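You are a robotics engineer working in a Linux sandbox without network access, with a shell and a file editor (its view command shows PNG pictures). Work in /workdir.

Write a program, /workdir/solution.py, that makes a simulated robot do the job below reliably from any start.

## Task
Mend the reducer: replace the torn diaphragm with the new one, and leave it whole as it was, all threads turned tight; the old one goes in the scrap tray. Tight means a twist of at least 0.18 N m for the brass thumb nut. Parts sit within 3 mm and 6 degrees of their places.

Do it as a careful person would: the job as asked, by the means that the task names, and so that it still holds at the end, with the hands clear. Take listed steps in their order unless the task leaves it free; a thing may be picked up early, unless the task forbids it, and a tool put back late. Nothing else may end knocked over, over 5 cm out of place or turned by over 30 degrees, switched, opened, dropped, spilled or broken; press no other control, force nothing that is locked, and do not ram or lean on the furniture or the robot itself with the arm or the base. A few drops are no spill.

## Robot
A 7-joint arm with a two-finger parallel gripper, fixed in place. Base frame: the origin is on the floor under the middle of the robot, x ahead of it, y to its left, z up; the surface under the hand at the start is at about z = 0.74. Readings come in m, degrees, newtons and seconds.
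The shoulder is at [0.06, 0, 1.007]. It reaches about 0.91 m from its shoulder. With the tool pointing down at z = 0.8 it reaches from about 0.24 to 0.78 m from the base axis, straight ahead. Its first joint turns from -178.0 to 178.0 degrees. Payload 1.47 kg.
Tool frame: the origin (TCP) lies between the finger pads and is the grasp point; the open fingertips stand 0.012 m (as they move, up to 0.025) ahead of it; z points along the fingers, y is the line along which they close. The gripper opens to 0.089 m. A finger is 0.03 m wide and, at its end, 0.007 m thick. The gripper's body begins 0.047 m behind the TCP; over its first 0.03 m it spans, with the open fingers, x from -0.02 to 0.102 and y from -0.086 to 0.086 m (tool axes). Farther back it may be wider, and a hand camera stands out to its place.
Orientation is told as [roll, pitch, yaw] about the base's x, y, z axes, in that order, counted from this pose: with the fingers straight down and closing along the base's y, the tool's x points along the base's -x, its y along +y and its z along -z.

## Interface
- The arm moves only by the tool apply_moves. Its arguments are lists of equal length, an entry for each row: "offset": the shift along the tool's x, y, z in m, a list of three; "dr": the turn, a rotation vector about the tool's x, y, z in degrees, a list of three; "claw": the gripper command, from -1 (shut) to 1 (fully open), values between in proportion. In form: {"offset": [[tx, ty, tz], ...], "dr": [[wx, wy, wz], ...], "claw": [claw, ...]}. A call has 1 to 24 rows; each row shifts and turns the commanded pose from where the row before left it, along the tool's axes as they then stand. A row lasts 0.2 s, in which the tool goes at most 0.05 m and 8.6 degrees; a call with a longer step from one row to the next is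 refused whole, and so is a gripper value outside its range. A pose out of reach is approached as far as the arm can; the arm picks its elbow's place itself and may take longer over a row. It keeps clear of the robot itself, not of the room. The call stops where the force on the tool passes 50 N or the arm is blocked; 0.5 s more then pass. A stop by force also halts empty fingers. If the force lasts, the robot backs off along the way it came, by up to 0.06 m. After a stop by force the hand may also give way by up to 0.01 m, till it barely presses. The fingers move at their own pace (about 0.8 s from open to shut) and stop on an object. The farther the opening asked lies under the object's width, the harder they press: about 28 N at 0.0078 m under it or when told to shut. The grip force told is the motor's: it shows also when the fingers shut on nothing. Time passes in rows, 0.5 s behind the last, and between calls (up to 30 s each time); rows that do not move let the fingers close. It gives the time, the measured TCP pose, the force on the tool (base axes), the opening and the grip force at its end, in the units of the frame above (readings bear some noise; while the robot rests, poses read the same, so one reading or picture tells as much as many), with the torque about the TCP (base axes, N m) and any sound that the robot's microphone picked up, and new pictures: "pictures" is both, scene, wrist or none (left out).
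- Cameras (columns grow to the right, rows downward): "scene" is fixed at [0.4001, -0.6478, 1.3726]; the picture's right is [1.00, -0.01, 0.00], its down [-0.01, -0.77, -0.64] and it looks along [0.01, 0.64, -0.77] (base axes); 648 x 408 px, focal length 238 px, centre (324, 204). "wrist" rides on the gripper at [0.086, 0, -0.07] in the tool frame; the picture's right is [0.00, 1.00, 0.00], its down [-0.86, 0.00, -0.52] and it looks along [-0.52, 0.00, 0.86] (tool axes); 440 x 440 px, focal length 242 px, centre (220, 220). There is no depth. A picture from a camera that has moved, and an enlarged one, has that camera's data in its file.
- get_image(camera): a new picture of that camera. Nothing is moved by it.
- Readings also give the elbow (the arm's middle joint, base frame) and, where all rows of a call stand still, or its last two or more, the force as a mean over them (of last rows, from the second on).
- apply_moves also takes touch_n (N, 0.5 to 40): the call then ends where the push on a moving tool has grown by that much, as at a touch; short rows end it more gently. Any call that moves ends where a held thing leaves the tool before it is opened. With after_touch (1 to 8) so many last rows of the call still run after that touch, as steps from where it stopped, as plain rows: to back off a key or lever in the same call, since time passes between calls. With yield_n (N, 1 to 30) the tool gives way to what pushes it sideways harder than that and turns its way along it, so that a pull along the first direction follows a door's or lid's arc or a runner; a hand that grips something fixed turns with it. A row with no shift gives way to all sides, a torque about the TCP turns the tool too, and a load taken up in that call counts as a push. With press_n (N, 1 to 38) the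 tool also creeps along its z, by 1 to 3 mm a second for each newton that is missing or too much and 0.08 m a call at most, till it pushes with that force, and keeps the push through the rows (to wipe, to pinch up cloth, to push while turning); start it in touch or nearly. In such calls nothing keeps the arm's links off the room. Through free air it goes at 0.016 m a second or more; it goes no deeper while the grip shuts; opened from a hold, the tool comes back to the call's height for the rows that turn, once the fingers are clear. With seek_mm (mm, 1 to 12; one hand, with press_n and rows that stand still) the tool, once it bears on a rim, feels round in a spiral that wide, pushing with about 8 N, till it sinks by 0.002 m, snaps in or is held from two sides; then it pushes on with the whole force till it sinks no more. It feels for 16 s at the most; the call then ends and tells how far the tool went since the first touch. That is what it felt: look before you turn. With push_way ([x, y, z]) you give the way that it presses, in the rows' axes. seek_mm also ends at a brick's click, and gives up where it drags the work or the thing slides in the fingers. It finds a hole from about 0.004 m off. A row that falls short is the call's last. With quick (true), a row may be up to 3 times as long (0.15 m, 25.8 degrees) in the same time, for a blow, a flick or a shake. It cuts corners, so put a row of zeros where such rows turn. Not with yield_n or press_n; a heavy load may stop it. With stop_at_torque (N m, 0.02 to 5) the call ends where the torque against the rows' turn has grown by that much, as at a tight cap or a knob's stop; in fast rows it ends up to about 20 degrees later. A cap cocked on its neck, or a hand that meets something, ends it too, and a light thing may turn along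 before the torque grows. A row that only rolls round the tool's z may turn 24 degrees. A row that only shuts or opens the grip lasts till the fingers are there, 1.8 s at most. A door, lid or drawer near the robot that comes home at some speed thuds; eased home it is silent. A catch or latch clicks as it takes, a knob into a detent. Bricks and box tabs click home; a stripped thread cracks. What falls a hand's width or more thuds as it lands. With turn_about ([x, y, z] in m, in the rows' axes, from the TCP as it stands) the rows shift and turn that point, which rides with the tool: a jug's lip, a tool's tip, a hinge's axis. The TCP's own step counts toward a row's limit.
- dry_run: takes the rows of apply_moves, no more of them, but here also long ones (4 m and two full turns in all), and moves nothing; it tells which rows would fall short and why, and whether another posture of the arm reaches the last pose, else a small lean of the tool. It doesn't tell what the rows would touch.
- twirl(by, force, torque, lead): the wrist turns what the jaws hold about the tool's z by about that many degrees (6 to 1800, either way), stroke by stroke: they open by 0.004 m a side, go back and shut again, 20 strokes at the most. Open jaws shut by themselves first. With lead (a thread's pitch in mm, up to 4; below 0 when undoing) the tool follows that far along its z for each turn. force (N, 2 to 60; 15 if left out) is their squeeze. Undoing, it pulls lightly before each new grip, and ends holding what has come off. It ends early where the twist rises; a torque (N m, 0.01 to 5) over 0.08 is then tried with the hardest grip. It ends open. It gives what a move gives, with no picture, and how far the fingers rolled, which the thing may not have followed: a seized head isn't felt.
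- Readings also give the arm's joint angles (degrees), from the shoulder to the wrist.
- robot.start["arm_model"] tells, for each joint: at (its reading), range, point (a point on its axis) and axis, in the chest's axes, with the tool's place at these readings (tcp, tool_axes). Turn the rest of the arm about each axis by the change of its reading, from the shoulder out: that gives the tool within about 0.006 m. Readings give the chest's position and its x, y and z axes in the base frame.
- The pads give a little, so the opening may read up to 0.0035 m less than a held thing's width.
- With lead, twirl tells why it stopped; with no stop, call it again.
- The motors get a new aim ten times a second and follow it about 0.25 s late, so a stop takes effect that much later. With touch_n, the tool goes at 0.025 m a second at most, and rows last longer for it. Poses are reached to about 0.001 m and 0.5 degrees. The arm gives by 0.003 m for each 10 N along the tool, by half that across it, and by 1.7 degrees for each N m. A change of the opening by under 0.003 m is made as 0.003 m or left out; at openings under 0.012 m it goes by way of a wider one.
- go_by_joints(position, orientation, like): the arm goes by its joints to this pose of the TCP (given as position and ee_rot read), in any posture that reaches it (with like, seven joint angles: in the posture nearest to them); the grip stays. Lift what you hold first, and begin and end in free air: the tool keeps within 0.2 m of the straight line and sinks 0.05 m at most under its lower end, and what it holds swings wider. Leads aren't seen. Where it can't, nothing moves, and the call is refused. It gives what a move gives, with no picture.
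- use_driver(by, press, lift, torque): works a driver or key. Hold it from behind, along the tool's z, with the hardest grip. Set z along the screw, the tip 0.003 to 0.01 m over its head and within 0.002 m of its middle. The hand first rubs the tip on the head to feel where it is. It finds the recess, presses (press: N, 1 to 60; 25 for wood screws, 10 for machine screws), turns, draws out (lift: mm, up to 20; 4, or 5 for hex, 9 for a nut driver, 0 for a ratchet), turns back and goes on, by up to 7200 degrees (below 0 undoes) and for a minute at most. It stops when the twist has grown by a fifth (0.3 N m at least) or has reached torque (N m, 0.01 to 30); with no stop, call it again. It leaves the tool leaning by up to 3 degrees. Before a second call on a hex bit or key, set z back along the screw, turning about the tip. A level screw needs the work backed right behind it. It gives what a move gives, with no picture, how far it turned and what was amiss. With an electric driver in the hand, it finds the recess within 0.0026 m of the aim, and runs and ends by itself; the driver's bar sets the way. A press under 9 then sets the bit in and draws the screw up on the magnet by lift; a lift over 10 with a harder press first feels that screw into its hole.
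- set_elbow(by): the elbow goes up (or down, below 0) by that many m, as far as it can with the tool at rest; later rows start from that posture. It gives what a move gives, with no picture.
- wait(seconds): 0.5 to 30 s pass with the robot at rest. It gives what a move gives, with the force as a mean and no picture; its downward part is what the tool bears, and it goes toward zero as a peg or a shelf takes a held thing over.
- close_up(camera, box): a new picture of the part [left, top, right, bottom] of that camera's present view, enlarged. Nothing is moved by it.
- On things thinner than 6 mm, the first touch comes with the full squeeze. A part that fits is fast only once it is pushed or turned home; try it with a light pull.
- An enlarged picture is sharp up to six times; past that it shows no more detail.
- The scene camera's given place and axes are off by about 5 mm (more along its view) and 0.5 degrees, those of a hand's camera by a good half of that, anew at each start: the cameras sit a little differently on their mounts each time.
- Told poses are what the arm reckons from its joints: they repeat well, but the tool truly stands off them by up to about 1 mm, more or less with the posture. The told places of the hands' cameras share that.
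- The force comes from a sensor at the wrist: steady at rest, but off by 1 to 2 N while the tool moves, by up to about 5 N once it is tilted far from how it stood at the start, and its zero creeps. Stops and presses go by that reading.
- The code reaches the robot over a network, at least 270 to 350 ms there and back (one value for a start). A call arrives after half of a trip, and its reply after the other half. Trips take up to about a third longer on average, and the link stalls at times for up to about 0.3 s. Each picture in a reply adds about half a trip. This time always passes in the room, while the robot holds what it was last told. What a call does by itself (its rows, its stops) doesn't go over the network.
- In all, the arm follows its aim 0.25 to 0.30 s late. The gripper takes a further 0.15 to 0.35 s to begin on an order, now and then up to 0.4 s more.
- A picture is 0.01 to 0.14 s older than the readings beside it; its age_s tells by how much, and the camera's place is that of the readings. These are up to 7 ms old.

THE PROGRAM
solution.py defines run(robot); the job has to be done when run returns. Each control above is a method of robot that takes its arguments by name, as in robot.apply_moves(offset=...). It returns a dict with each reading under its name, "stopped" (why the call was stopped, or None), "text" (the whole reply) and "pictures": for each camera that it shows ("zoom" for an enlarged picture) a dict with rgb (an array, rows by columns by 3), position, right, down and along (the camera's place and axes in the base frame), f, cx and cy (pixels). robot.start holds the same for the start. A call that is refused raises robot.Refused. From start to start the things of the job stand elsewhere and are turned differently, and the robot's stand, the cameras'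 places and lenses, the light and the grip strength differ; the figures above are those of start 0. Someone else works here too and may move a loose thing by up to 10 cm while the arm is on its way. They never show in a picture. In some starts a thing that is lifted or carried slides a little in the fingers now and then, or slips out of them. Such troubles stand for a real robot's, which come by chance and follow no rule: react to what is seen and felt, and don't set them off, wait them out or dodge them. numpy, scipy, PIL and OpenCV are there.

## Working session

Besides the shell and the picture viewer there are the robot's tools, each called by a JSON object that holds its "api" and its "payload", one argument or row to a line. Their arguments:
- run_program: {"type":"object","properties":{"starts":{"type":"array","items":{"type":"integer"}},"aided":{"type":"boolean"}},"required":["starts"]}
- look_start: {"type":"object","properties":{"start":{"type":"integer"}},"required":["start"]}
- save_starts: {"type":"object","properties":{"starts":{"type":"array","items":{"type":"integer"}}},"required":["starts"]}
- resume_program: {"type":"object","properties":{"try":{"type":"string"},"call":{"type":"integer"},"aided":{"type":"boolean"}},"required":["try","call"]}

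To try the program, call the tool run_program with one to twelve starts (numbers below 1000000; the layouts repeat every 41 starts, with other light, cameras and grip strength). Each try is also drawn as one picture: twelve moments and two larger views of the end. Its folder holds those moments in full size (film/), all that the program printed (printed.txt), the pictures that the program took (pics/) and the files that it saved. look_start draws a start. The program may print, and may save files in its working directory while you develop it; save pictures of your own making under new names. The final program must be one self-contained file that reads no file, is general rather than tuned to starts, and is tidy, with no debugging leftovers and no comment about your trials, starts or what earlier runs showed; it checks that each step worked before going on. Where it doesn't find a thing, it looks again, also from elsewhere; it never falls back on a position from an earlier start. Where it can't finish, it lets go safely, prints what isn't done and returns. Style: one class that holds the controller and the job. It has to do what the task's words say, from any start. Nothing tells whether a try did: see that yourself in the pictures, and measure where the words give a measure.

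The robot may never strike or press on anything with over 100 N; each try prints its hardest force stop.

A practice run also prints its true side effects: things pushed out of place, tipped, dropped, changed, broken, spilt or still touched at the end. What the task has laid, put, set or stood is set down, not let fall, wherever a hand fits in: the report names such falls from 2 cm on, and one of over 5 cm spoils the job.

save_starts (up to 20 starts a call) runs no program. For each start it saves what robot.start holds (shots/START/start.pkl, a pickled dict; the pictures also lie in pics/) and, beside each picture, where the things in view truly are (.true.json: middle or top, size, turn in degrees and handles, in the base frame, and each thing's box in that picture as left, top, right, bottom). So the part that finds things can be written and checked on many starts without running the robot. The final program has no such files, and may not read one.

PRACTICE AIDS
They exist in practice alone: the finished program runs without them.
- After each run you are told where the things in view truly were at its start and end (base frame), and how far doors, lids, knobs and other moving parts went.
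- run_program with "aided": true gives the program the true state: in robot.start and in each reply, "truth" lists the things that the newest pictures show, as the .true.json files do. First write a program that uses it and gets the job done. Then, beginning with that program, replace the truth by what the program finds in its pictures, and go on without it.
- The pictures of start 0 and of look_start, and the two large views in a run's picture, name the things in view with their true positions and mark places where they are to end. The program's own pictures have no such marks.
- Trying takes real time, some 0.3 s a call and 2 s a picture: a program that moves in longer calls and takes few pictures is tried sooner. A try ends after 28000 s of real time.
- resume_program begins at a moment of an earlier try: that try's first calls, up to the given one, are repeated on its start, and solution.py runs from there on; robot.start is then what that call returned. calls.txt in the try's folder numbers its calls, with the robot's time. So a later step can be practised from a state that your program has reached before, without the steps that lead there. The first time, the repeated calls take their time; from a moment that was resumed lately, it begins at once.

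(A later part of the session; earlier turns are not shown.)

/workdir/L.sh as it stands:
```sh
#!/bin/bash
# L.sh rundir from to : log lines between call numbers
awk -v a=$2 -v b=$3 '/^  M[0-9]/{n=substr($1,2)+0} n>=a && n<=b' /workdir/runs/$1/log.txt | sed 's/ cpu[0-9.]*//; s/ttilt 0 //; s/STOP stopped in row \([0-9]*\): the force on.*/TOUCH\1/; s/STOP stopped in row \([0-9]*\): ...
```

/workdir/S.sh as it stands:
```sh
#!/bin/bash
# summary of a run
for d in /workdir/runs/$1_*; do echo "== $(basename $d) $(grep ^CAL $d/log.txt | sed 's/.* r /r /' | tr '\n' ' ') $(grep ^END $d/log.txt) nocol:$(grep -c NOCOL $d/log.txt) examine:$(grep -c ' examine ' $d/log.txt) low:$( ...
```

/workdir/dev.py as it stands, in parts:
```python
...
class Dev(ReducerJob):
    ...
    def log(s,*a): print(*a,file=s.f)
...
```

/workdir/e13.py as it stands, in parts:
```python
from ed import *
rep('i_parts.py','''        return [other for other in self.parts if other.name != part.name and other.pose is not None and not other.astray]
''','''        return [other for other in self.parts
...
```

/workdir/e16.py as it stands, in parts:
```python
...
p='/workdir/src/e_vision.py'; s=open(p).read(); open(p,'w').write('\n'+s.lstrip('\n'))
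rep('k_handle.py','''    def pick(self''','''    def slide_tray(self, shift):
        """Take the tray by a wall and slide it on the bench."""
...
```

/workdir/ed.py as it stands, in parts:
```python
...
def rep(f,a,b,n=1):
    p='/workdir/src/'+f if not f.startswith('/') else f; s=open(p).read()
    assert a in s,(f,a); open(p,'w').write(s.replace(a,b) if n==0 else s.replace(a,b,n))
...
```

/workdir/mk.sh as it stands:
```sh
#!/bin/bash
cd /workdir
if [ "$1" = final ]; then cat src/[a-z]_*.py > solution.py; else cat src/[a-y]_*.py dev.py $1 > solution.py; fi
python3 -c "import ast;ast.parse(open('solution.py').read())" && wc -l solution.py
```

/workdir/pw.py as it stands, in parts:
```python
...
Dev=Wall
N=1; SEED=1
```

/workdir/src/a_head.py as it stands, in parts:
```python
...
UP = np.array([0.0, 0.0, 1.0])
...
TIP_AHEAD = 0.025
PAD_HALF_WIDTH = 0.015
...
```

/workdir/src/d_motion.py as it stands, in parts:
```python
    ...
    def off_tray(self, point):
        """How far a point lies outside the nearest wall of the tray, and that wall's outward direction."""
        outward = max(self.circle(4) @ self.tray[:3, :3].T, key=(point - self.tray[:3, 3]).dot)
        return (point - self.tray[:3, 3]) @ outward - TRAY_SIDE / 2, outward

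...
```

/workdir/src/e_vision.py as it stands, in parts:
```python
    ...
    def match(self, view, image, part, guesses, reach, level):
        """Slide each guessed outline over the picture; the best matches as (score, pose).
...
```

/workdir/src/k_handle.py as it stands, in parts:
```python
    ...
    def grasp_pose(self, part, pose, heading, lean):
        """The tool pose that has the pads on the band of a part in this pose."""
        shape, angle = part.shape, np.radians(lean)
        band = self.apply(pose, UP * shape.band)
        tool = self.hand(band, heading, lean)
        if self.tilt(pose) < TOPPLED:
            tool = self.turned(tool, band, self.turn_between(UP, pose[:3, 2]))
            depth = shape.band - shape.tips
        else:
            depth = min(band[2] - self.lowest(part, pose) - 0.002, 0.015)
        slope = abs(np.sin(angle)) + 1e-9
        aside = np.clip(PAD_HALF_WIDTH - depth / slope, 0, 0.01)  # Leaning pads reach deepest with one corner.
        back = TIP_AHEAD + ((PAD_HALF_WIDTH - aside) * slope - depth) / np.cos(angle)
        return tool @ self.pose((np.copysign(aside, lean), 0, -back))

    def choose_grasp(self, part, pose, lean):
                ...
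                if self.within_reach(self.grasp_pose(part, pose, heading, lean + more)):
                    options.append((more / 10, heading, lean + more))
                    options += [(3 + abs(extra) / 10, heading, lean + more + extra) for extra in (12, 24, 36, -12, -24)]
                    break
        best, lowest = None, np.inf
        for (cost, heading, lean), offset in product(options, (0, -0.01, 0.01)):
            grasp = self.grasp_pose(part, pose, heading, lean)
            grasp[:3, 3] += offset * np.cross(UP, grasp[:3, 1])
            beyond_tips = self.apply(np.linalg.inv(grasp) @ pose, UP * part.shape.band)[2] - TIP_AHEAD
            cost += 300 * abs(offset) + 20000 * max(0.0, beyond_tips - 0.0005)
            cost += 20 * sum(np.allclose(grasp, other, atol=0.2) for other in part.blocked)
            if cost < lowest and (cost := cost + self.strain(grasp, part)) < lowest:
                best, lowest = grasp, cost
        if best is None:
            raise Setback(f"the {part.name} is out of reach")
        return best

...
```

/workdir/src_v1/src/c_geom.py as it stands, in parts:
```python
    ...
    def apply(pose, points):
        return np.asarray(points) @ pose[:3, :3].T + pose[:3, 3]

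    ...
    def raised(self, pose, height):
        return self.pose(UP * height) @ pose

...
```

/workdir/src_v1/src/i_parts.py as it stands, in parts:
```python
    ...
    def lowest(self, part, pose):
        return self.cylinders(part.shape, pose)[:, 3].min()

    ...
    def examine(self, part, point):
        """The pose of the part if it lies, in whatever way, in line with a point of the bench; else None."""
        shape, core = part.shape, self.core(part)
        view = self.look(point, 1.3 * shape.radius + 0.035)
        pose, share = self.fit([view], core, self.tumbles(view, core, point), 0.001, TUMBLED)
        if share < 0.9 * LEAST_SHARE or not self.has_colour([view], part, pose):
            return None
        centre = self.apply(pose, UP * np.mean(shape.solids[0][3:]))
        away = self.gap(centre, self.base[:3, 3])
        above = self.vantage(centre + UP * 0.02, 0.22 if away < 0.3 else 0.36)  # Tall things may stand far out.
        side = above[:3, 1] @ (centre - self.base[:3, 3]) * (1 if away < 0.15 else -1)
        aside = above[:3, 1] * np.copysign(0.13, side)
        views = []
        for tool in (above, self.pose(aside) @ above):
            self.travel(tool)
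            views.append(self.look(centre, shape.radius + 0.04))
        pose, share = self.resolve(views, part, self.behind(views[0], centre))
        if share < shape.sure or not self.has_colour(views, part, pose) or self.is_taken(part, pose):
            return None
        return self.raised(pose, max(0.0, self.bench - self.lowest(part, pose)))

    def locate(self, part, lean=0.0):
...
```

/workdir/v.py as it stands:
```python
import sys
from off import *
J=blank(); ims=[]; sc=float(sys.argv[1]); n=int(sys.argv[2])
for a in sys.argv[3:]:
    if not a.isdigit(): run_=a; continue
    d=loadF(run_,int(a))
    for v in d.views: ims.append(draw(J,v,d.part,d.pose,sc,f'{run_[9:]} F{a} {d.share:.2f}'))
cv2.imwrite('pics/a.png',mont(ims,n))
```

```bash
cd /workdir && ./L.sh 037_start0 150 226 190 | grep -v "travel<examine\|travel<locate\|travel<choose" | head -90
```

```text
F42 examine nut sh 1.00 p[589.6,-610.9,722.1] tilt .2 ERR [-.3,-.2,-17.4] ttilt 180 z[.74,.765]
F43 resolve nut sh .62 p[585.5,-613.8,727.9] tilt 13.5 ERR [-.5,-2.4,-11.9] ttilt 180 z[.74,.765]
F44 resolve nut sh .86 p[589.7,-611.0,766.7] tilt 179.3 ERR [-.1,-.0,2.2] ttilt 180 z[.74,.765]
M159 t335 travel<approach p[.5853,-.6056,.8972] r[-.3,26.1,130.7] F[.5,-.4,-.1] Mz.01 w.0347 g0 j[-9,10,-4]  
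M160 t339 travel<approach p[.5858,-.6049,.8137] r[-.3,26.1,130.7] F[.3,-.2,.1] Mz.02 w.0347 g0 j[-8,11,-5]  
M161 t342 reach_down<pick p[.5853,-.6055,.7721] r[-.3,26.1,130.7] F[.1,-.2,.2] Mz.03 w.0347 g0 j[-8,11,-5]  
M162 t343 grip<pick p[.5853,-.6055,.7725] r[-.3,26.1,130.7] F[.2,-.4,.2] Mz.02 w.0248 g28 j[-8,11,-5]  
M163 t360 carry<set_down p[.4208,-.4008,.8065] r[-.1,42.1,127.6] F[.3,-.2,-.3] Mz.02 w.0248 g28 j[2,13,-5]  
M164 t365 carry<set_down p[.3266,-.387,.8013] r[.1,56.9,125.0] F[.3,-.8,-.3] Mz.05 w.0248 g28 j[2,0,-1]  
M165 t367 carry<set_down p[.3269,-.3857,.7836] r[.2,56.9,125.1] F[.2,-.5,-.2] Mz.05 w.0248 g28 j[2,0,-1]  
F45 check_grip nut sh .92 p[331.9,-392.8,781.9] tilt 156.2 ERR [-1.0,.4,.5] ttilt 149 z[.75,.79] band [-6.8,.0,23.7] d [-2.4,.0,-1.2] rot [-.0,-7.1,-.1]
F46 check_grip nut sh .89 p[332.3,-393.6,777.5] tilt 155.3 ERR [.1,.3,-3.8] ttilt 149 z[.75,.79] band [-9.7,.1,27.0] d [-2.9,.1,3.3] rot [.0,.9,.0]
F47 check_grip nut sh .88 p[332.7,-394.2,774.7] tilt 155.5 ERR [.8,.3,-6.7] ttilt 149 z[.75,.79] band [-11.7,.1,29.2] d [-5.0,.1,5.5] rot [-.0,.6,.0]
F48 check_grip nut sh .76 p[333.1,-394.6,770.6] tilt 150.8 ERR [2.2,.3,-10.3] ttilt 149 z[.75,.79] band [-13.6,.1,32.6] d [-6.8,.0,8.9] rot [-.0,5.4,-.5]
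M167 t369 set_down<park p[.3271,-.3857,.7767] r[.1,56.9,125.0] F[.6,-.7,-.1] Mz.02 w.0248 g28 j[2,0,-1]  
M168 t372 set_down<park p[.3265,-.3861,.7703] r[.1,56.9,125.0] F[.3,-.6,.7] Mz.04 w.0248 g28 j[1,0,-1] TOUCH10
M169 t373 release<set_down p[.3265,-.386,.7703] r[.1,56.9,125.0] F[.6,-.5,.4] Mz.00 w.0354 g0 j[1,0,-1]  
F49 examine nut sh 1.00 p[338.3,-404.9,721.4] tilt .2 
F50 resolve nut sh .60 p[336.3,-406.1,727.9] tilt 6.3 
F51 resolve nut sh .84 p[338.2,-404.9,765.4] tilt 178.7 
M178 t389 travel<approach p[.3438,-.4118,.8966] r[-.3,-32.3,124.7] F[.3,.4,.0] Mz.04 w.0347 g0 j[-2,1,0]  
M179 t393 travel<approach p[.3424,-.4122,.8127] r[-.2,-32.4,124.7] F[-.3,.6,.1] Mz.00 w.0347 g0 j[-2,1,-1]  
M180 t396 reach_down<pick p[.3437,-.4121,.7725] r[-.2,-32.3,124.7] F[-.6,.7,.1] Mz-.01 w.0347 g0 j[0,0,0]  
M181 t398 grip<pick p[.3436,-.4119,.7724] r[-.2,-32.3,124.7] F[.0,.7,.4] Mz.02 w.0248 g28 j[0,0,0]  
M182 t402 carry<set_down p[.3431,-.4115,.8031] r[.0,-31.2,124.6] F[-.2,.6,.0] Mz.01 w.0000 g22 j[0,0,0] STOP stopped in row 3: the held thing left the tool; the commande 
M183 t405 lose_load<check_load p[.3432,-.4115,.8031] r[.0,-31.2,124.6] F[.2,.8,.1] Mz.05 w.0000 g23 j[0,0,0]  
SLIP c184 right thumb nut at [-135.4,-146.4,55.8] ERR [-12.5,1.9,32.1] ttilt 180 z[.74,.765] w .0
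M185 t408 lose_load<lose_load p[.3432,-.4115,.8031] r[.0,-31.2,124.6] F[-.2,.8,-.2] Mz.02 w.0000 g23 j[0,0,0]  
M186 t410 lose_load<lose_load p[.3432,-.4115,.8031] r[.0,-31.2,124.6] F[-.1,.7,.0] Mz.02 w.0099 g0 j[0,0,0]  
SETBACK the right thumb nut slipped out of the fingers call 186
F52 examine nut sh 1.00 p[343.9,-416.4,721.7] tilt .2 ERR [.3,-.4,-17.8] ttilt 180 z[.74,.765]
F53 resolve nut sh .66 p[340.6,-418.7,728.3] tilt 10.3 ERR [.4,-2.1,-11.4] ttilt 180 z[.74,.765]
F54 resolve nut sh .81 p[344.2,-416.7,766.2] tilt 179.6 ERR [.6,-.2,1.7] ttilt 180 z[.74,.765]
M199 t432 travel<approach p[.3484,-.4233,.8951] r[-.3,-32.0,124.5] F[-.1,.4,.0] Mz.00 w.0357 g0 j[4,-2,1]  
M200 t436 travel<approach p[.3483,-.4231,.8137] r[-.2,-31.9,124.5] F[-.3,.3,-.2] Mz-.01 w.0357 g0 j[4,-2,1]  
M201 t439 reach_down<pick p[.3485,-.4225,.772] r[-.2,-31.9,124.5] F[-.1,.4,.5] Mz.00 w.0357 g0 j[3,-2,1]  
M202 t440 grip<pick p[.3487,-.4227,.7728] r[-.5,-32.3,124.6] F[-.2,.7,.3] Mz.01 w.0255 g27 j[3,-2,1]  
M203 t446 carry<set_down p[.3684,-.4044,.8077] r[-.2,.8,124.8] F[.2,.2,.3] Mz.01 w.0000 g22 j[4,-1,3] STOP stopped in row 7: the held thing left the tool; the commande 
M204 t449 lose_load<check_load p[.3684,-.4045,.8077] r[-.3,.7,124.8] F[.1,.0,.0] Mz.02 w.0000 g23 j[4,-1,3]  
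SLIP c205 right thumb nut at [-116.6,-124.7,57.3]  w .0
M206 t452 lose_load<lose_load p[.3684,-.4045,.8077] r[-.3,.7,124.8] F[.0,-.1,.2] Mz.02 w.0000 g22 j[4,-1,3]  
M207 t454 lose_load<lose_load p[.3684,-.4045,.8077] r[-.3,.7,124.8] F[.3,-.1,.2] Mz.02 w.0099 g0 j[4,-1,3]  
SETBACK the right thumb nut slipped out of the fingers call 207
F55 examine nut sh .96 p[468.8,-462.5,723.8] tilt 25.5 
F56 resolve nut sh .69 p[460.6,-453.5,727.6] tilt 11.5 
F57 resolve nut sh .88 p[457.5,-457.1,765.8] tilt 178.9 
M218 t478 travel<approach p[.4541,-.4628,.8969] r[-.1,-21.6,55.9] F[-.3,.4,.4] Mz.01 w.0354 g0 j[-1,21,60]  
M219 t482 travel<approach p[.454,-.4617,.8135] r[-.1,-21.6,56.1] F[-.2,.2,.1] Mz.00 w.0354 g0 j[-1,22,56]  
M220 t486 reach_down<pick p[.4534,-.4621,.7718] r[-.2,-21.6,56.1] F[.0,.4,.1] Mz.01 w.0354 g0 j[-1,23,54]  
M221 t487 grip<pick p[.4534,-.4622,.772] r[-.2,-21.6,56.1] F[-.2,.3,.1] Mz.00 w.0248 g28 j[-1,23,54]  
M222 t492 carry<set_down p[.4432,-.4597,.8046] r[-.3,-16.2,61.1] F[.2,.5,.4] Mz.01 w.0000 g21 j[-3,19,53] STOP stopped in row 4: the held thing left the tool; the commande 
M223 t494 lose_load<check_load p[.4432,-.4596,.8046] r[-.2,-16.1,61.1] F[.2,.2,.1] Mz.02 w.0000 g22 j[-3,18,53]  
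SLIP c224 right thumb nut at [-23.6,-105.7,57.2] ERR [6.7,-11.5,33.6] ttilt 180 z[.74,.765] w .0
M225 t498 lose_load<lose_load p[.4432,-.4596,.8046] r[-.2,-16.1,61.1] F[.3,.3,.1] Mz.01 w.0000 g22 j[-3,18,53]  
M226 t499 lose_load<lose_load p[.4432,-.4596,.8046] r[-.2,-16.1,61.1] F[.2,.4,-.2] Mz.01 w.0099 g0 j[-3,18,53]  
SETBACK the right thumb nut slipped out of the fingers call 226
```

```bash
cd /workdir && python3 - <<'E'
import glob,re
for f in sorted(glob.glob('runs/0[23]*/log.txt')):
    L=open(f).read().split('\n'); tilt=0
    for i,l in enumerate(L):
        m=re.match(r'F\d+ (resolve|settle|measure) nut .*tilt ([\d.]+)',l.split('ERR')[0])
        if m: tilt=float(m[2])
        elif re.match(r'F\d+ (resolve|settle|measure)',l): tilt=0
        if 'grip<pick' in l and tilt>150:
            m=re.search(r'p\[.*?, .*?, (.*?)\] r\[.*?, (.*?),.* w([\d.]+)',l)
            out='ok'
            for k in L[i+1:i+14]:
                if 'release' in k: break
                if k.startswith('SETBACK'): out=k[8:60]; break
            print(f[5:-8],'z',m[1],'lean',m[2],'w',m[3],out)
E
./L.sh 037_start20 118 200 170 | grep -E "resolve|reach_down|SETBACK|grip<|slide_tray" | head -40; ./L.sh 037_start12 121 215 150 | grep -E "^F|TAKEN|NOCOL" | head -44
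```

```text
023_start21 z 0.7706 lean -31.8 w 0.0252 ok
023_start23 z 0.7715 lean -31.9 w 0.0248 ok
024_start24 z 0.7746 lean -31.9 w 0.0208 the fingers missed the right thumb nut call 133
024_start24 z 0.7746 lean -31.9 w 0.0348 the fingers missed the right thumb nut call 133
024_start24 z 0.7725 lean -31.8 w 0.0247 ok
024_start24 z 0.7708 lean -21.9 w 0.0247 ok
024_start24 z 0.7715 lean -22.1 w 0.0252 ok
024_start24 z 0.775 lean -32.1 w 0.0208 the fingers missed the right thumb nut call 348
024_start24 z 0.7749 lean -32.1 w 0.0348 the fingers missed the right thumb nut call 348
024_start24 z 0.775 lean -31.9 w 0.0208 the fingers missed the right thumb nut call 363
024_start24 z 0.7749 lean -31.9 w 0.0348 the fingers missed the right thumb nut call 363
024_start24 z 0.7702 lean -31.9 w 0.0255 ok
024_start24 z 0.7824 lean 23.9 w 0.0265 ok
024_start24 z 0.7737 lean 24.1 w 0.0208 the fingers missed the right thumb nut call 634
024_start24 z 0.7737 lean 24.1 w 0.0351 the fingers missed the right thumb nut call 634
024_start24 z 0.7767 lean -32.1 w 0.0244 the arm was stopped on its way call 650
024_start26 z 0.7737 lean -31.8 w 0.0208 the fingers missed the right thumb nut call 198
024_start26 z 0.7736 lean -32.0 w 0.0348 the fingers missed the right thumb nut call 198
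024_start26 z 0.7743 lean -31.9 w 0.0208 the fingers missed the right thumb nut call 213
024_start26 z 0.7742 lean -32.1 w 0.0348 the fingers missed the right thumb nut call 213
024_start26 z 0.7738 lean -32.0 w 0.0208 the fingers missed the right thumb nut call 228
024_start26 z 0.7737 lean -32.0 w 0.0348 the fingers missed the right thumb nut call 228
024_start26 z 0.7736 lean -31.7 w 0.0208 the fingers missed the right thumb nut call 243
024_start26 z 0.7735 lean -31.7 w 0.0348 the fingers missed the right thumb nut call 243
024_start26 z 0.7737 lean -31.7 w 0.0208 the fingers missed the right thumb nut call 258
024_start26 z 0.7737 lean -31.7 w 0.0348 the fingers missed the right thumb nut call 258
024_start26 z 0.7734 lean -31.9 w 0.0208 the fingers missed the right thumb nut call 273
024_start26 z 0.7733 lean -31.9 w 0.0348 the fingers missed the right thumb nut call 273
025_start26 z 0.7704 lean 23.8 w 0.0248 ok
025_start26 z 0.7701 lean -31.9 w 0.0257 something is in the way under the left thumb nut cal
025_start27 z 0.7801 lean 37.8 w 0.0205 the fingers missed the far thumb nut call 203
025_start27 z 0.7801 lean 37.8 w 0.0352 the fingers missed the far thumb nut call 203
025_start27 z 0.7745 lean 38.0 w 0.0253 ok
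025_start28 z 0.7706 lean -31.8 w 0.0252 ok
025_start28 z 0.7717 lean -32.0 w 0.0252 ok
025_start28 z 0.7699 lean -31.7 w 0.0252 ok
025_start28 z 0.7702 lean -31.9 w 0.0256 ok
025_start28 z 0.771 lean -32.3 w 0.0248 ok
025_start29 z 0.77 lean -21.8 w 0.0248 ok
025_start29 z 0.7707 lean -31.8 w 0.0252 ok
025_start29 z 0.7667 lean 0.1 w 0.0255 ok
025_start29 z 0.7714 lean -31.9 w 0.0252 ok
034_start64 z 0.7705 lean -31.9 w 0.0248 ok
034_start68 z 0.7712 lean -31.9 w 0.0254 ok
034_start68 z 0.7708 lean -32.0 w 0.0257 the left thumb nut slipped out of the fingers call 6
037_start0 z 0.7725 lean 26.1 w 0.0248 ok
037_start0 z 0.7724 lean -32.3 w 0.0248 the right thumb nut slipped out of the fingers call 
037_start0 z 0.7728 lean -32.3 w 0.0255 the right thumb nut slipped out of the fingers call 
037_start0 z 0.772 lean -21.6 w 0.0248 the right thumb nut slipped out of the fingers call 
037_start0 z 0.7719 lean -21.9 w 0.0255 ok
037_start12 z 0.7718 lean -21.9 w 0.0248 ok
037_start25 z 0.7705 lean -22.1 w 0.0252 ok
F40 resolve nut sh .25 p[649.9,-97.9,754.5] tilt 89.8 ERR [-.3,-1.4,1.6] ttilt 90 z[.735,.771]
F41 resolve nut sh .65 p[649.6,-97.0,754.1] tilt 91.9 ERR [-.8,-.6,.7] ttilt 90 z[.735,.771]
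M133 t290 travel<slide_tray p[.6191,-.152,.8918] r[-.1,.3,95.3] F[.1,.1,-.1] Mz.01 w.0212 g0 j[-16,8,64]  
M134 t294 travel<slide_tray p[.6184,-.1513,.8153] r[-.2,.3,95.5] F[.3,.0,-.2] Mz.01 w.0212 g0 j[-15,10,62]  
M135 t297 reach_down<slide_tray p[.6187,-.1517,.7845] r[-.1,.3,95.5] F[.1,.2,-.4] Mz.01 w.0212 g0 j[-14,11,62]  
M136 t298 slide_tray<make_room p[.6187,-.1519,.7847] r[.0,.1,95.5] F[-.2,.2,-.5] Mz.04 w.0029 g25 j[-14,11,62]  
M137 t301 slide_tray<make_room p[.6208,-.1775,.7848] r[.0,.0,95.5] F[-.4,.2,-.5] Mz.00 w.0029 g26 j[-14,11,59]  
M138 t302 slide_tray<make_room p[.6208,-.1774,.7848] r[.0,.0,95.4] F[.0,.3,-.8] Mz.00 w.0119 g0 j[-14,11,59]  
SETBACK the right thumb nut lay against the scrap tray call 141
F43 resolve nut sh .49 p[649.9,-97.4,753.5] tilt 90.5 ERR [-.4,-.9,.4] ttilt 90 z[.735,.771]
F44 resolve nut sh .89 p[649.9,-96.8,753.2] tilt 91.4 ERR [-.6,-.5,-.1] ttilt 90 z[.735,.771]
M153 t337 reach_down<pick p[.6503,-.0972,.782] r[.4,23.9,-177.5] F[.7,.0,-.7] Mz-.01 w.0351 g0 j[5,14,-26] TOUCH10
M154 t338 reach_down<pick p[.6501,-.097,.7833] r[.4,23.9,-177.5] F[1.1,.1,-1.1] Mz.00 w.0351 g0 j[5,14,-26]  
SETBACK something is in the way of the right thumb nut call 154
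F46 resolve nut sh .49 p[650.0,-97.5,753.4] tilt 90.3 ERR [-.3,-1.1,.4] ttilt 90 z[.735,.771]
F47 resolve nut sh .90 p[649.9,-97.2,753.6] tilt 91.5 ERR [-.5,-.8,.2] ttilt 90 z[.735,.771]
M167 t369 reach_down<pick p[.6504,-.0972,.7823] r[-.3,23.7,-178.1] F[.6,-.2,.1] Mz.03 w.0357 g0 j[6,13,-25] TOUCH10
M168 t370 reach_down<pick p[.6504,-.0972,.7834] r[-.2,23.8,-178.1] F[.8,.1,-1.0] Mz.00 w.0357 g0 j[6,13,-25]  
SETBACK something is in the way of the right thumb nut call 168
F49 resolve nut sh .51 p[650.0,-97.6,754.1] tilt 90.9 ERR [-.4,-1.1,1.0] ttilt 90 z[.735,.771]
F50 resolve nut sh .90 p[650.0,-96.9,753.8] tilt 91.5 ERR [-.4,-.5,.5] ttilt 90 z[.735,.771]
M181 t400 reach_down<pick p[.6502,-.0973,.7821] r[.1,24.1,-178.1] F[1.1,.0,-.7] Mz.00 w.0348 g0 j[7,12,-24] TOUCH10
M182 t401 reach_down<pick p[.6505,-.0972,.7832] r[.1,24.1,-178.1] F[1.2,.3,-1.2] Mz-.01 w.0348 g0 j[6,12,-23]  
SETBACK something is in the way of the right thumb nut call 182
F52 resolve nut sh .52 p[650.0,-97.6,753.5] tilt 90.6 ERR [-.4,-1.2,.4] ttilt 90 z[.735,.771]
F53 resolve nut sh .88 p[649.9,-97.2,753.4] tilt 91.5 ERR [-.5,-.8,.1] ttilt 90 z[.735,.771]
M195 t432 reach_down<pick p[.6562,-.097,.7786] r[-.4,36.1,-177.8] F[1.3,.1,-1.1] Mz.01 w.0357 g0 j[28,25,-44] TOUCH11
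M196 t433 reach_down<pick p[.6564,-.0972,.7798] r[-.4,36.1,-177.8] F[1.3,.0,-1.4] Mz.01 w.0357 g0 j[28,25,-44]  
M197 t434 grip<pick p[.6564,-.097,.7797] r[-.4,36.1,-177.8] F[1.3,.4,-1.2] Mz.00 w.0244 g28 j[28,25,-44]  
F39 examine nut sh .96 p[696.1,-44.8,724.8] tilt 5.6 ERR [3.1,-1.5,-14.8] ttilt 180 z[.74,.765]
F40 resolve nut sh .41 p[693.2,-51.6,773.9] tilt 162.6 ERR [1.4,-4.8,10.0] ttilt 180 z[.74,.765]
F41 resolve nut sh .49 p[693.2,-51.5,774.7] tilt 162.9 ERR [1.4,-4.7,10.8] ttilt 180 z[.74,.765]
F42 examine nut sh .31 p[683.7,4.3,745.5] tilt 22.0 ERR [-13.0,41.5,5.1] ttilt 180 z[.74,.765]
F43 examine nut sh .35 p[667.8,94.1,752.5] tilt 130.8 ERR [38.2,5.8,-72.6] z[.805,.83]
F44 resolve nut sh .14 p[691.2,124.2,825.0] tilt 87.0 ERR [55.7,2.3,8.6] z[.805,.83]
F45 resolve nut sh .45 p[691.5,123.3,823.2] tilt 85.8 ERR [56.1,1.1,7.1] z[.805,.83]
F46 examine nut sh .28 p[629.1,-255.2,749.4] tilt 42.8 ERR [-40.6,-209.3,6.6] ttilt 180 z[.74,.765]
F47 examine nut sh .29 p[784.7,-231.1,728.0] tilt 40.3 ERR [105.3,-173.2,-14.5] ttilt 180 z[.74,.765]
F48 examine nut sh .29 p[680.1,-255.3,773.6] tilt 121.2 ERR [7.5,-202.3,15.1] ttilt 180 z[.74,.765]
F49 examine nut sh .66 p[686.0,-32.0,727.6] tilt 34.5 ERR [-3.6,4.1,-14.1] ttilt 180 z[.74,.765]
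F50 resolve nut sh .40 p[693.2,-51.3,774.3] tilt 163.6 ERR [1.4,-4.7,10.3] ttilt 180 z[.74,.765]
F51 resolve nut sh .50 p[692.5,-41.2,738.6] tilt 13.4 ERR [.8,-1.0,-1.2] ttilt 180 z[.74,.765]
F52 examine nut sh .34 p[676.0,29.7,728.5] tilt 41.2 ERR [-28.6,59.7,-14.1] ttilt 180 z[.74,.765]
F53 resolve nut sh .15 p[685.2,21.3,718.6] tilt 15.1 ERR [-8.0,63.4,-21.3] ttilt 180 z[.74,.765]
F55 examine nut sh .30 p[585.1,-89.2,747.9] tilt 36.9 ERR [-87.8,-71.1,5.9] ttilt 180 z[.74,.765]
F56 examine nut sh .43 p[631.9,108.3,786.2] tilt 45.8 ERR [6.9,.4,-22.1] z[.805,.83]
F57 resolve nut sh .66 p[630.0,100.9,805.5] tilt 1.8 ERR [.1,-1.4,1.0] z[.805,.83]
F58 resolve nut sh .85 p[629.8,101.5,805.5] tilt 2.7 ERR [-.1,-1.0,1.0] z[.805,.83]
F59 settle nut sh .77 p[630.1,100.7,805.8] tilt .0 ERR [-.1,-1.3,1.3] z[.805,.83]
TAKEN right thumb nut
F60 examine nut sh .29 p[731.4,-51.0,725.2] tilt 22.4 ERR [39.2,-4.2,-15.3] ttilt 180 z[.74,.765]
F61 examine nut sh .73 p[720.6,51.1,801.6] tilt .7 ERR [.2,1.2,-2.9] z[.805,.83]
F62 resolve nut sh .75 p[721.0,48.5,805.2] tilt .6 ERR [.7,-1.6,.7] z[.805,.83]
F63 resolve nut sh .82 p[721.0,47.9,805.2] tilt 1.6 ERR [.8,-1.9,.7] z[.805,.83]
F64 settle nut sh .84 p[720.9,48.5,805.4] tilt .0 ERR [.8,-1.5,.9] z[.805,.83]
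TAKEN right thumb nut
F65 examine nut sh .67 p[637.3,-76.3,822.7] tilt 106.2 ERR [-58.7,-17.1,67.2] ttilt 180 z[.74,.765]
F66 resolve nut sh .09 p[632.8,-88.8,728.4] tilt 92.2 ERR [-58.3,-39.5,-24.1] ttilt 180 z[.74,.765]
F68 examine nut sh .35 p[631.9,46.2,754.2] tilt 138.1 ERR [-9.3,-60.5,-72.1] z[.805,.83]
F69 resolve nut sh .00 p[653.0,39.7,816.7] tilt 65.9 ERR [7.4,-61.7,4.8] z[.805,.83]
F70 resolve nut sh .28 p[616.9,46.6,826.3] tilt 97.5 ERR [-4.8,-57.0,7.6] z[.805,.83]
F71 examine nut sh .29 p[662.4,-61.8,848.0] tilt 108.3 ERR [-32.7,-4.6,92.1] ttilt 180 z[.74,.765]
F72 examine nut sh .34 p[690.2,-4.8,746.3] tilt 23.1 ERR [5.2,41.2,5.8] ttilt 180 z[.74,.765]
F73 resolve nut sh .19 p[687.9,-7.4,759.7] tilt 80.5 ERR [6.8,41.4,9.8] ttilt 180 z[.74,.765]
F74 resolve nut sh .28 p[690.2,-10.3,759.5] tilt 74.5 ERR [7.2,40.7,10.9] ttilt 180 z[.74,.765]
F75 examine nut sh .82 p[690.5,-50.6,741.7] tilt 22.8 ERR [.1,-3.2,1.3] ttilt 180 z[.74,.765]
F76 resolve nut sh .38 p[693.6,-51.5,774.1] tilt 161.7 ERR [1.6,-4.4,10.3] ttilt 180 z[.74,.765]
F77 resolve nut sh .49 p[692.9,-39.6,737.2] tilt 15.6 ERR [1.1,.1,-2.8] ttilt 180 z[.74,.765]
F78 examine nut sh .29 p[732.0,-60.6,765.5] tilt 20.0 ERR [36.0,-17.3,25.2] ttilt 180 z[.74,.765]
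F79 examine nut sh .50 p[698.8,-41.6,754.4] tilt 65.5 ERR [-.1,-5.9,7.6] ttilt 180 z[.74,.765]
F80 resolve nut sh .40 p[692.9,-52.3,775.0] tilt 160.7 ERR [1.4,-5.1,11.2] ttilt 180 z[.74,.765]
F81 resolve nut sh .49 p[693.0,-51.8,775.2] tilt 162.3 ERR [1.3,-5.0,11.3] ttilt 180 z[.74,.765]
F82 examine nut sh .32 p[658.9,-34.5,838.7] tilt 67.5 ERR [-40.4,-13.9,91.4] ttilt 180 z[.74,.765]
```

```bash
cd /workdir && cat > e18.py <<'E'
from ed import *
rep('i_parts.py','''        aside = above[:3, 1] * np.copysign(0.13, side)
''','''        aside = above[:3, 1] * np.copysign(0.13, side)
        distance, outward = self.off_tray(centre)
        if abs(distance) < 0.04:  # Seen along the tray's wall, the part stands out from it.
            along = np.cross(UP, outward)
            aside = along * np.copysign(0.12, along @ (self.shoulder - centre))
''')
rep('i_parts.py','''        return self.raised(pose, max(0.0, self.bench - self.lowest(part, pose)))
''','''        over_bench = self.lowest(part, pose) - self.bench
        return self.raised(pose, -over_bench) if over_bench < 0.004 * shape.topples else pose
''')
rep('k_handle.py','''            depth = shape.band - shape.tips
        else:
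            depth = min(band[2] - self.lowest(part, pose) - 0.002, 0.015)
        slope = abs(np.sin(angle)) + 1e-9
        aside = np.clip(PAD_HALF_WIDTH - depth / slope, 0, 0.01)  # Leaning pads reach deepest with one corner.
''','''            depth, overlap = shape.band - shape.tips, 0.0
        else:
            depth, overlap = min(band[2] - self.lowest(part, pose) - 0.002, 0.015), 0.0015
        slope = abs(np.sin(angle)) + 1e-9
        aside = np.clip(PAD_HALF_WIDTH - (depth - overlap) / slope, 0, 0.01)  # Leaning pads reach deepest at a corner.
''')
rep('k_handle.py','''            beyond_tips = self.apply(np.linalg.inv(grasp) @ pose, UP * part.shape.band)[2] - TIP_AHEAD
            cost += 300 * abs(offset) + 20000 * max(0.0, beyond_tips - 0.0005)
''','''            x, _, z = self.apply(np.linalg.inv(grasp) @ pose, UP * part.shape.band)
            off_pads = max(0.0, z - TIP_AHEAD - 0.0005, abs(x) - PAD_HALF_WIDTH + 0.003)
            cost += 300 * abs(offset) + 20000 * off_pads
''')
E
python3 e18.py && sed -i 's/^N=1; SEED=1/N=2; SEED=1/' pw.py && ./mk.sh pw.py
```

```text
1795 solution.py
```

{"api": "run_program", "payload": {
  "starts": [0,12,25,32,36],
  "aided": true
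}}

```text
start 0: the program ran to its end; ended at 679 s after 299 calls; force stops 0; side effects: none; picture: runs/038_start0/film.png
truly, at the start (base frame, m): diaphragm middle [0.589, -0.194, 0.751], turned -73.0 degrees; reducer cover middle [0.546, -0.405, 0.827], turned -135.0 degrees; brass thumb nut middle [0.58, -0.438, 0.817], turned -135.0 degrees; brass thumb nut middle [0.553, -0.338, 0.817], turned -135.0 degrees; brass thumb nut middle [0.479, -0.412, 0.817], turned -135.0 degrees; torn diaphragm middle [0.546, -0.405, 0.809], turned -135.0 degrees; scrap top [0.456, -0.61, 0.744], turned -144.0 degrees
truly, at the end (base frame, m): diaphragm middle [0.589, -0.194, 0.751], turned -73.0 degrees; reducer cover middle [0.546, -0.405, 0.827], turned -135.0 degrees; brass thumb nut middle [0.58, -0.438, 0.817], turned -135.0 degrees; brass thumb nut middle [0.553, -0.338, 0.817], turned -135.0 degrees; brass thumb nut middle [0.338, -0.401, 0.752], turned -7.0 degrees; scrap top [0.432, -0.626, 0.744], turned -141.0 degrees; scrap tray middle [0.432, -0.626, 0.757], turned -141.0 degrees; reducer leaflet middle [0.761, -0.669, 0.873], turned -123.0 degrees; temperature sensor middle [0.795, -0.11, 0.765], turned -135.0 degrees
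Trying again: the right thumb nut lay against the scrap tray.
Trying again: the right thumb nut slipped out of the fingers.
The diaphragm is replaced and the reducer is whole and tight.

start 12: the program ran to its end; ended at 745 s after 332 calls; force stops 0; side effects: none; picture: runs/038_start12/film.png
truly, at the start (base frame, m): diaphragm middle [0.515, 0.164, 0.751], turned 14.0 degrees; reducer cover middle [0.673, 0.05, 0.827], turned -90.0 degrees; brass thumb nut middle [0.72, 0.05, 0.817], turned -90.0 degrees; brass thumb nut middle [0.63, 0.102, 0.817], turned -90.0 degrees; brass thumb nut middle [0.63, -0.002, 0.817], turned -90.0 degrees; torn diaphragm middle [0.673, 0.05, 0.809], turned -90.0 degrees; scrap top [0.68, -0.151, 0.744], turned -77.0 degrees
truly, at the end (base frame, m): diaphragm middle [0.515, 0.164, 0.751], turned 14.0 degrees; reducer cover middle [0.673, 0.05, 0.827], turned -90.0 degrees; brass thumb nut middle [0.72, 0.05, 0.817], turned -90.0 degrees; brass thumb nut middle [0.63, 0.102, 0.817], turned -90.0 degrees; brass thumb nut middle [0.693, -0.044, 0.753], turned 87.0 degrees; scrap top [0.71, -0.172, 0.744], turned -78.0 degrees; scrap tray middle [0.71, -0.172, 0.757], turned -78.0 degrees; reducer leaflet middle [0.957, 0.152, 0.873], turned -90.0 degrees
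Trying again: the right thumb nut lay against the scrap tray.
Trying again: the right thumb nut lay against the scrap tray.
Trying again: something is in the way of the right thumb nut.
Trying again: something is in the way of the right thumb nut.
Trying again: something is in the way of the right thumb nut.
Trying again: something is in the way of the right thumb nut.
Trying again: something is in the way of the right thumb nut.
Trying again: something is in the way of the right thumb nut.
Stopped: something is in the way of the right thumb nut. Not done: take off the right thumb nut, show the right thumb nut.

start 25: the program ran to its end; ended at 652 s after 290 calls; force stops 0; side effects: none; picture: runs/038_start25/film.png
truly, at the start (base frame, m): diaphragm middle [0.771, 0.195, 0.751], turned 58.0 degrees; reducer cover middle [0.673, 0.0, 0.827], turned -90.0 degrees; brass thumb nut middle [0.72, 0.0, 0.817], turned -90.0 degrees; brass thumb nut middle [0.63, 0.052, 0.817], turned -90.0 degrees; brass thumb nut middle [0.63, -0.052, 0.817], turned -90.0 degrees; torn diaphragm middle [0.673, 0.0, 0.809], turned -90.0 degrees; scrap top [0.649, -0.213, 0.744], turned -99.0 degrees; temperature sensor middle [0.64, 0.384, 0.765], turned -90.0 degrees; plunger middle [0.64, 0.422, 0.757], turned -90.0 degrees
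truly, at the end (base frame, m): diaphragm middle [0.771, 0.195, 0.751], turned 58.0 degrees; reducer cover middle [0.673, 0.0, 0.827], turned -90.0 degrees; brass thumb nut middle [0.72, 0.0, 0.817], turned -90.0 degrees; brass thumb nut middle [0.63, 0.052, 0.817], turned -90.0 degrees; brass thumb nut middle [0.495, -0.115, 0.752], turned -180.0 degrees; scrap top [0.668, -0.244, 0.744], turned -99.0 degrees; scrap tray middle [0.668, -0.244, 0.757], turned -99.0 degrees; reducer leaflet middle [1.02, -0.014, 0.873], turned -98.0 degrees
truly, parts that move: brown carton left top flap turns from 90 (shut) to 0 (open) degrees: 0 at the start, 0 to 0 on the way, 0 at the end; brown carton front top flap turns from 90 (shut) to 0 (open) degrees: 0 at the start, 0 to 0 on the way, 0 at the end
Trying again: the right thumb nut lay against the scrap tray.
Trying again: the right thumb nut lay against the scrap tray.
The diaphragm is replaced and the reducer is whole and tight.

start 32: the program ran to its end; ended at 728 s after 321 calls; force stops 0; side effects: none; picture: runs/038_start32/film.png
truly, at the start (base frame, m): diaphragm middle [0.762, 0.341, 0.751], turned 127.0 degrees; reducer cover middle [0.673, 0.15, 0.827], turned -90.0 degrees; brass thumb nut middle [0.72, 0.15, 0.817], turned -90.0 degrees; brass thumb nut middle [0.63, 0.202, 0.817], turned -90.0 degrees; brass thumb nut middle [0.63, 0.098, 0.817], turned -90.0 degrees; torn diaphragm middle [0.673, 0.15, 0.809], turned -90.0 degrees; scrap top [0.775, -0.049, 0.744], turned -99.0 degrees
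truly, at the end (base frame, m): diaphragm middle [0.762, 0.341, 0.751], turned 127.0 degrees; reducer cover middle [0.673, 0.15, 0.827], turned -90.0 degrees; brass thumb nut middle [0.72, 0.15, 0.817], turned -90.0 degrees; brass thumb nut middle [0.63, 0.202, 0.817], turned -90.0 degrees; brass thumb nut middle [0.53, -0.005, 0.752], turned -19.0 degrees; scrap top [0.771, -0.075, 0.744], turned -99.0 degrees; scrap tray middle [0.771, -0.075, 0.757], turned -99.0 degrees; reducer leaflet middle [1.006, 0.154, 0.873], turned -92.0 degrees; temperature sensor middle [0.64, 0.534, 0.765], turned -90.0 degrees
Trying again: the right thumb nut lay against the scrap tray.
The diaphragm is replaced and the reducer is whole and tight.

start 36: the program ran to its end; ended at 774 s after 326 calls; force stops 0; side effects: none; picture: runs/038_start36/film.png
truly, at the start (base frame, m): diaphragm middle [0.658, 0.232, 0.751], turned -43.0 degrees; reducer cover middle [0.723, 0.05, 0.827], turned -90.0 degrees; brass thumb nut middle [0.77, 0.05, 0.817], turned -90.0 degrees; brass thumb nut middle [0.68, 0.102, 0.817], turned -90.0 degrees; brass thumb nut middle [0.68, -0.002, 0.817], turned -90.0 degrees; scrap top [0.766, -0.146, 0.744], turned -85.0 degrees; scrap tray middle [0.766, -0.146, 0.757], turned -85.0 degrees
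truly, at the end (base frame, m): diaphragm middle [0.658, 0.232, 0.751], turned -43.0 degrees; reducer cover middle [0.723, 0.05, 0.827], turned -90.0 degrees; brass thumb nut middle [0.77, 0.05, 0.817], turned -90.0 degrees; brass thumb nut middle [0.68, 0.102, 0.817], turned -90.0 degrees; brass thumb nut middle [0.551, -0.075, 0.752], turned -174.0 degrees; scrap top [0.768, -0.171, 0.744], turned -87.0 degrees; scrap tray middle [0.768, -0.171, 0.757], turned -87.0 degrees; reducer leaflet middle [1.031, 0.035, 0.873], turned -100.0 degrees; temperature sensor middle [0.69, 0.434, 0.765], turned -90.0 degrees
Trying again: the right thumb nut slipped out of the fingers.
Trying again: the right thumb nut slipped out of the fingers.
Trying again: the right thumb nut lay against the scrap tray.
The diaphragm is replaced and the reducer is whole and tight.
```

```bash
cd /workdir && ./S.sh 038
```

```text
== 038_start0 r 0.621  END t 678.4 nocol:0 examine:8 low:
DROP tray [0.0, 0.0, 0.0] [455.9, -610.5, 744.9] [([0.456, -0.61, 0.744], -144.0)]
DROP left 15 [115.7, -110.0, 0.0] call 122
SETBACK the right lay against the scrap tray call 146
SLIP c199 right at [-138.9, -144.5, 37.5]  ttilt 90 z[0.735, 0.771] w 0.0
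DROP tray [-20.2, -15.1, 1.7] [434.6, -626.4, 744.9] [([0.435, -0.626, 0.744], -143.0)]
DROP left 0 [68.9, -130.1, 0.0] call 268
DROP tray [-20.2, -15.1, 1.7] [434.6, -626.4, 744.9] [([0.432, -0.626, 0.744], -141.0)]
== 038_start12 r 0.603  END t 744.6 nocol:0 examine:12 low:
DROP tray [0.0, 0.0, 0.0] [679.6, -151.7, 744.9] [([0.68, -0.151, 0.744], -77.0)]
DROP near 0 [-90.8, -172.4, 0.0] call 120
SETBACK the right lay against the scrap tray call 146
DROP tray [24.1, 5.5, -0.7] [704.3, -147.5, 744.9] [([0.705, -0.146, 0.744], -77.0)]
DROP left 15 [5.7, -100.6, 0.0] call 209
SETBACK the right lay against the scrap tray call 233
SETBACK something is in the way of the right call 246
SETBACK something is in the way of the right call 260
SETBACK something is in the way of the right call 274
SETBACK something is in the way of the right call 288
SETBACK something is in the way of the right call 302
SETBACK something is in the way of the right call 316
SETBACK something is in the way of the right call 330
== 038_start25 r 0.600  END t 652.0 nocol:0 examine:7 low:
DROP tray [0.0, 0.0, 0.0] [648.8, -212.4, 743.3] [([0.649, -0.213, 0.744], -99.0)]
DROP left 30 [-37.9, -105.2, 0.0] call 124
SETBACK the right lay against the scrap tray call 148
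DROP tray [-3.8, -24.5, 1.1] [644.1, -237.6, 743.3] [([0.644, -0.237, 0.744], -99.0)]
DROP near 0 [-126.2, -290.1, 0.0] call 210
SETBACK the right lay against the scrap tray call 236
DROP tray [21.5, -29.7, 2.1] [667.2, -244.3, 743.3] [([0.668, -0.244, 0.744], -99.0)]
== 038_start32 r 0.619  END t 728.0 nocol:0 examine:19 low:
DROP tray [0.0, 0.0, 0.0] [775.6, -49.5, 743.9] [([0.775, -0.049, 0.744], -99.0)]
DROP left 6 [119.3, -96.0, 0.0] call 114
SETBACK the right lay against the scrap tray call 183
DROP tray [-3.2, -25.3, 0.6] [772.0, -74.5, 743.9] [([0.771, -0.074, 0.744], -99.0)]
DROP left 30 [120.8, -121.5, 0.0] call 262
DROP tray [-3.2, -25.3, 0.6] [772.0, -74.5, 743.9] [([0.771, -0.075, 0.744], -99.0)]
== 038_start36 r 0.652  END t 774.2 nocol:0 examine:9 low:
DROP tray [0.0, 0.0, 0.0] [766.5, -145.1, 745.2] [([0.766, -0.146, 0.744], -85.0)]
DROP left 30 [110.7, -88.6, 0.0] call 119
SLIP c137 right at [-96.9, 9.7, 87.8]  ttilt 180 z[0.74, 0.765] w 0.0
SLIP c178 right at [-158.0, -116.7, 54.8]  w 0.0
DROP tray [0.0, 0.0, 0.0] [766.5, -145.1, 745.2] [([0.766, -0.146, 0.744], -85.0)]
DROP left 15 [102.3, -89.2, 0.0] call 246
SETBACK the right lay against the scrap tray call 270
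DROP tray [3.5, -25.1, -0.6] [768.3, -170.9, 745.2] [([0.768, -0.171, 0.744], -87.0)]
```

```bash
cd /workdir && ./L.sh 038_start12 233 332 170 | grep -E "resolve.*sh .[6-9]|TOUCH|grip<" | head -20; echo; ./L.sh 038_start0 150 200 190 | grep -E "resolve.*sh .[6-9]|TOUCH|grip<|STOP|release"; echo;  ./L.sh 038_start36 119 180 190 | grep -E "resolve.*sh .[6-9]|TOUCH|grip<|STOP|release|carry"; python3 v.py 1 4 038_start12 $(grep -E "^F[0-9]+ resolve" runs/038_start12/log.txt | tail -1 | cut -d' ' -f1 | tr -d F) 038_start32 $(./L.sh 038_start32 114 183 | grep -E "^F[0-9]+ resolve" | sed -n 2p | cut -d' ' -f1 | tr -d F); ./L.sh 038_start32 114 183 | grep ^F | head -8
```

```text
F66 resolve nut sh .60 p[680.7,-45.3,753.9] tilt 91.7 ERR [.3,-1.8,.5] ttilt 90 z[.736,.77]
F67 resolve nut sh .90 p[680.9,-44.7,753.6] tilt 91.5 ERR [.5,-1.4,.2] ttilt 90 z[.736,.77]
M245 t554 reach_down<pick p[.7072,-.0459,.7874] r[-.1,11.9,176.8] F[1.7,-.3,.0] Mz-.06 w.0353 g0 j[-5,6,-5] TOUCH9
F70 resolve nut sh .90 p[680.8,-44.4,753.6] tilt 92.0 ERR [.4,-1.1,.2] ttilt 90 z[.736,.77]
M259 t587 reach_down<pick p[.7086,-.0455,.7844] r[.0,12.5,176.4] F[2.8,-.3,-.1] Mz-.09 w.0347 g0 j[-4,5,-3] TOUCH10
F73 resolve nut sh .89 p[681.0,-44.6,754.0] tilt 91.8 ERR [.6,-1.2,.6] ttilt 90 z[.736,.77]
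M273 t617 reach_down<pick p[.7109,-.0453,.7819] r[.2,.4,176.6] F[3.3,-.3,-.7] Mz-.13 w.0357 g0 j[-4,3,-2] TOUCH10
F76 resolve nut sh .81 p[680.9,-44.5,753.2] tilt 91.7 ERR [.5,-1.1,-.1] ttilt 90 z[.736,.77]
M287 t648 reach_down<pick p[.7054,-.0492,.7809] r[-.1,11.8,176.7] F[.5,-2.6,.2] Mz-.02 w.0343 g0 j[-3,4,-4] TOUCH10
F79 resolve nut sh .86 p[680.8,-44.4,753.0] tilt 91.9 ERR [.4,-1.1,-.4] ttilt 90 z[.736,.77]
M301 t678 reach_down<pick p[.7109,-.0456,.7824] r[.0,.2,176.4] F[2.7,-.8,-.4] Mz-.09 w.0343 g0 j[-3,3,-2] TOUCH9
F82 resolve nut sh .89 p[680.9,-44.6,753.7] tilt 91.7 ERR [.5,-1.3,.4] ttilt 90 z[.736,.77]
M315 t708 reach_down<pick p[.7068,-.0457,.7878] r[.0,12.0,176.7] F[1.6,-.1,-.1] Mz-.05 w.0347 g0 j[-2,3,-2] TOUCH9
F85 resolve nut sh .88 p[680.9,-44.5,752.9] tilt 91.8 ERR [.4,-1.2,-.5] ttilt 90 z[.736,.77]
M329 t739 reach_down<pick p[.7098,-.0472,.7823] r[.2,.1,176.6] F[.6,-2.5,-.8] Mz-.04 w.0353 g0 j[-2,2,-1] TOUCH9

F43 resolve nut sh .64 p[586.7,-614.6,727.7] tilt 13.1 
F44 resolve nut sh .87 p[590.7,-611.7,766.4] tilt 179.4 
M159 t334 grip<pick p[.5887,-.6086,.7723] r[-.1,28.0,131.0] F[.5,.1,.1] Mz.01 w.0248 g28 j[-11,16,-7]  
M165 t364 set_down<park p[.3284,-.3889,.7722] r[-.3,57.3,124.4] F[.7,-.6,.9] Mz.00 w.0248 g28 j[7,1,-5] TOUCH10
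M166 t365 release<set_down p[.3284,-.3888,.7722] r[-.3,57.3,124.4] F[.6,-.7,.6] Mz.01 w.0354 g0 j[7,1,-5]  
F50 resolve nut sh .68 p[340.5,-409.7,727.5] tilt 12.1 ERR [.4,-1.8,-12.2] ttilt 180 z[.74,.765]
F51 resolve nut sh .81 p[344.6,-407.3,765.9] tilt 179.5 ERR [.5,.3,1.4] ttilt 180 z[.74,.765]
M178 t389 grip<pick p[.3469,-.4117,.772] r[-.3,-32.1,125.1] F[-.2,.5,-.1] Mz.00 w.0255 g28 j[-8,5,-3]  
M184 t404 release<set_down p[.324,-.3819,.7665] r[.5,56.0,125.3] F[.6,-.7,.4] Mz.03 w.0347 g0 j[10,1,-7]  
F57 resolve nut sh .62 p[329.1,-378.9,753.9] tilt 90.9 ERR [.2,-.1,.7] ttilt 90 z[.737,.769]
F58 resolve nut sh .93 p[328.9,-379.2,753.8] tilt 90.6 ERR [.4,-.2,.6] ttilt 90 z[.737,.769]
M196 t428 grip<pick p[.3467,-.4037,.7719] r[-.1,-31.9,125.2] F[.2,.3,.0] Mz.02 w.0248 g28 j[-12,7,-5]  
M197 t436 carry<set_down p[.3272,-.3864,.8094] r[-.4,56.8,124.2] F[.7,-.8,.5] Mz.03 w.0000 g22 j[23,5,-13] STOP stopped in row 15: the held thing left the tool; the command 

F40 resolve nut sh .64 p[900.4,-47.8,727.9] tilt 13.1 
F41 resolve nut sh .84 p[900.8,-43.2,766.7] tilt 178.9 
M133 t284 grip<pick p[.8946,-.0428,.7727] r[.2,36.2,177.2] F[.1,.5,-.1] Mz-.04 w.0248 g28 j[0,0,0]  
M134 t300 carry<set_down p[.746,.1189,.8375] r[-.1,13.3,154.7] F[.0,.3,-1.2] Mz-.01 w.0248 g28 j[-12,1,37]  
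M135 t313 carry<set_down p[.6134,.0583,.8378] r[-.3,-15.0,127.6] F[-.1,.4,.0] Mz.04 w.0000 g20 j[-10,19,42] STOP stopped in row 22: the held thing left the tool; the command 
F43 resolve nut sh .62 p[599.6,85.2,727.4] tilt 13.5 ERR [-.2,-2.9,-12.4] ttilt 180 z[.74,.765]
F44 resolve nut sh .85 p[599.1,90.3,766.3] tilt 179.1 ERR [.0,-.6,1.8] ttilt 180 z[.74,.765]
M153 t352 grip<pick p[.5934,.0911,.7712] r[-.1,12.2,174.7] F[.1,.2,-.1] Mz.00 w.0256 g27 j[-4,-4,20]  
M154 t363 carry<set_down p[.5419,-.0559,.7803] r[.1,57.2,111.5] F[.1,1.4,-1.6] Mz-.08 w.0256 g27 j[-66,-4,102]  
M155 t364 carry<set_down p[.5424,-.0568,.7829] r[.2,57.1,111.3] F[-.1,1.2,-1.4] Mz-.09 w.0256 g28 j[-66,-4,102]  
M159 t371 release<set_down p[.5433,-.0564,.7654] r[-.7,58.9,110.4] F[1.6,1.3,1.8] Mz-.06 w.0344 g0 j[-64,-3,104]  
F50 resolve nut sh .64 p[559.3,-97.2,727.7] tilt 13.7 ERR [-.4,-2.5,-12.1] ttilt 180 z[.74,.765]
F51 resolve nut sh .85 p[560.8,-92.3,766.1] tilt 179.2 ERR [-.2,-.2,1.6] ttilt 180 z[.74,.765]
M175 t408 grip<pick p[.5626,-.0872,.7726] r[-.1,-31.9,-115.3] F[-.4,.9,-.5] Mz.06 w.0252 g28 j[3,-34,-41]  
M176 t417 carry<set_down p[.5503,-.0673,.8043] r[-.1,20.8,165.6] F[-.1,.3,-.8] Mz-.01 w.0000 g22 j[-7,-6,13] STOP stopped in row 17: the held thing left the tool; the command 
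F39 examine nut sh .80 p[832.2,43.1,725.6] tilt 9.1 
F40 resolve nut sh .45 p[830.0,43.5,737.2] tilt 8.7 
F41 resolve nut sh .51 p[827.0,41.3,735.6] tilt 6.8 
F42 examine nut sh .25 p[687.8,106.2,763.2] tilt 20.6 
F43 examine nut sh .32 p[702.6,32.4,725.2] tilt 27.5 
F44 examine nut sh .32 p[860.3,12.6,744.7] tilt 16.2 
F45 examine nut sh .74 p[719.4,151.5,800.1] tilt .7 
F46 resolve nut sh .71 p[721.0,149.5,804.5] tilt .7 
```

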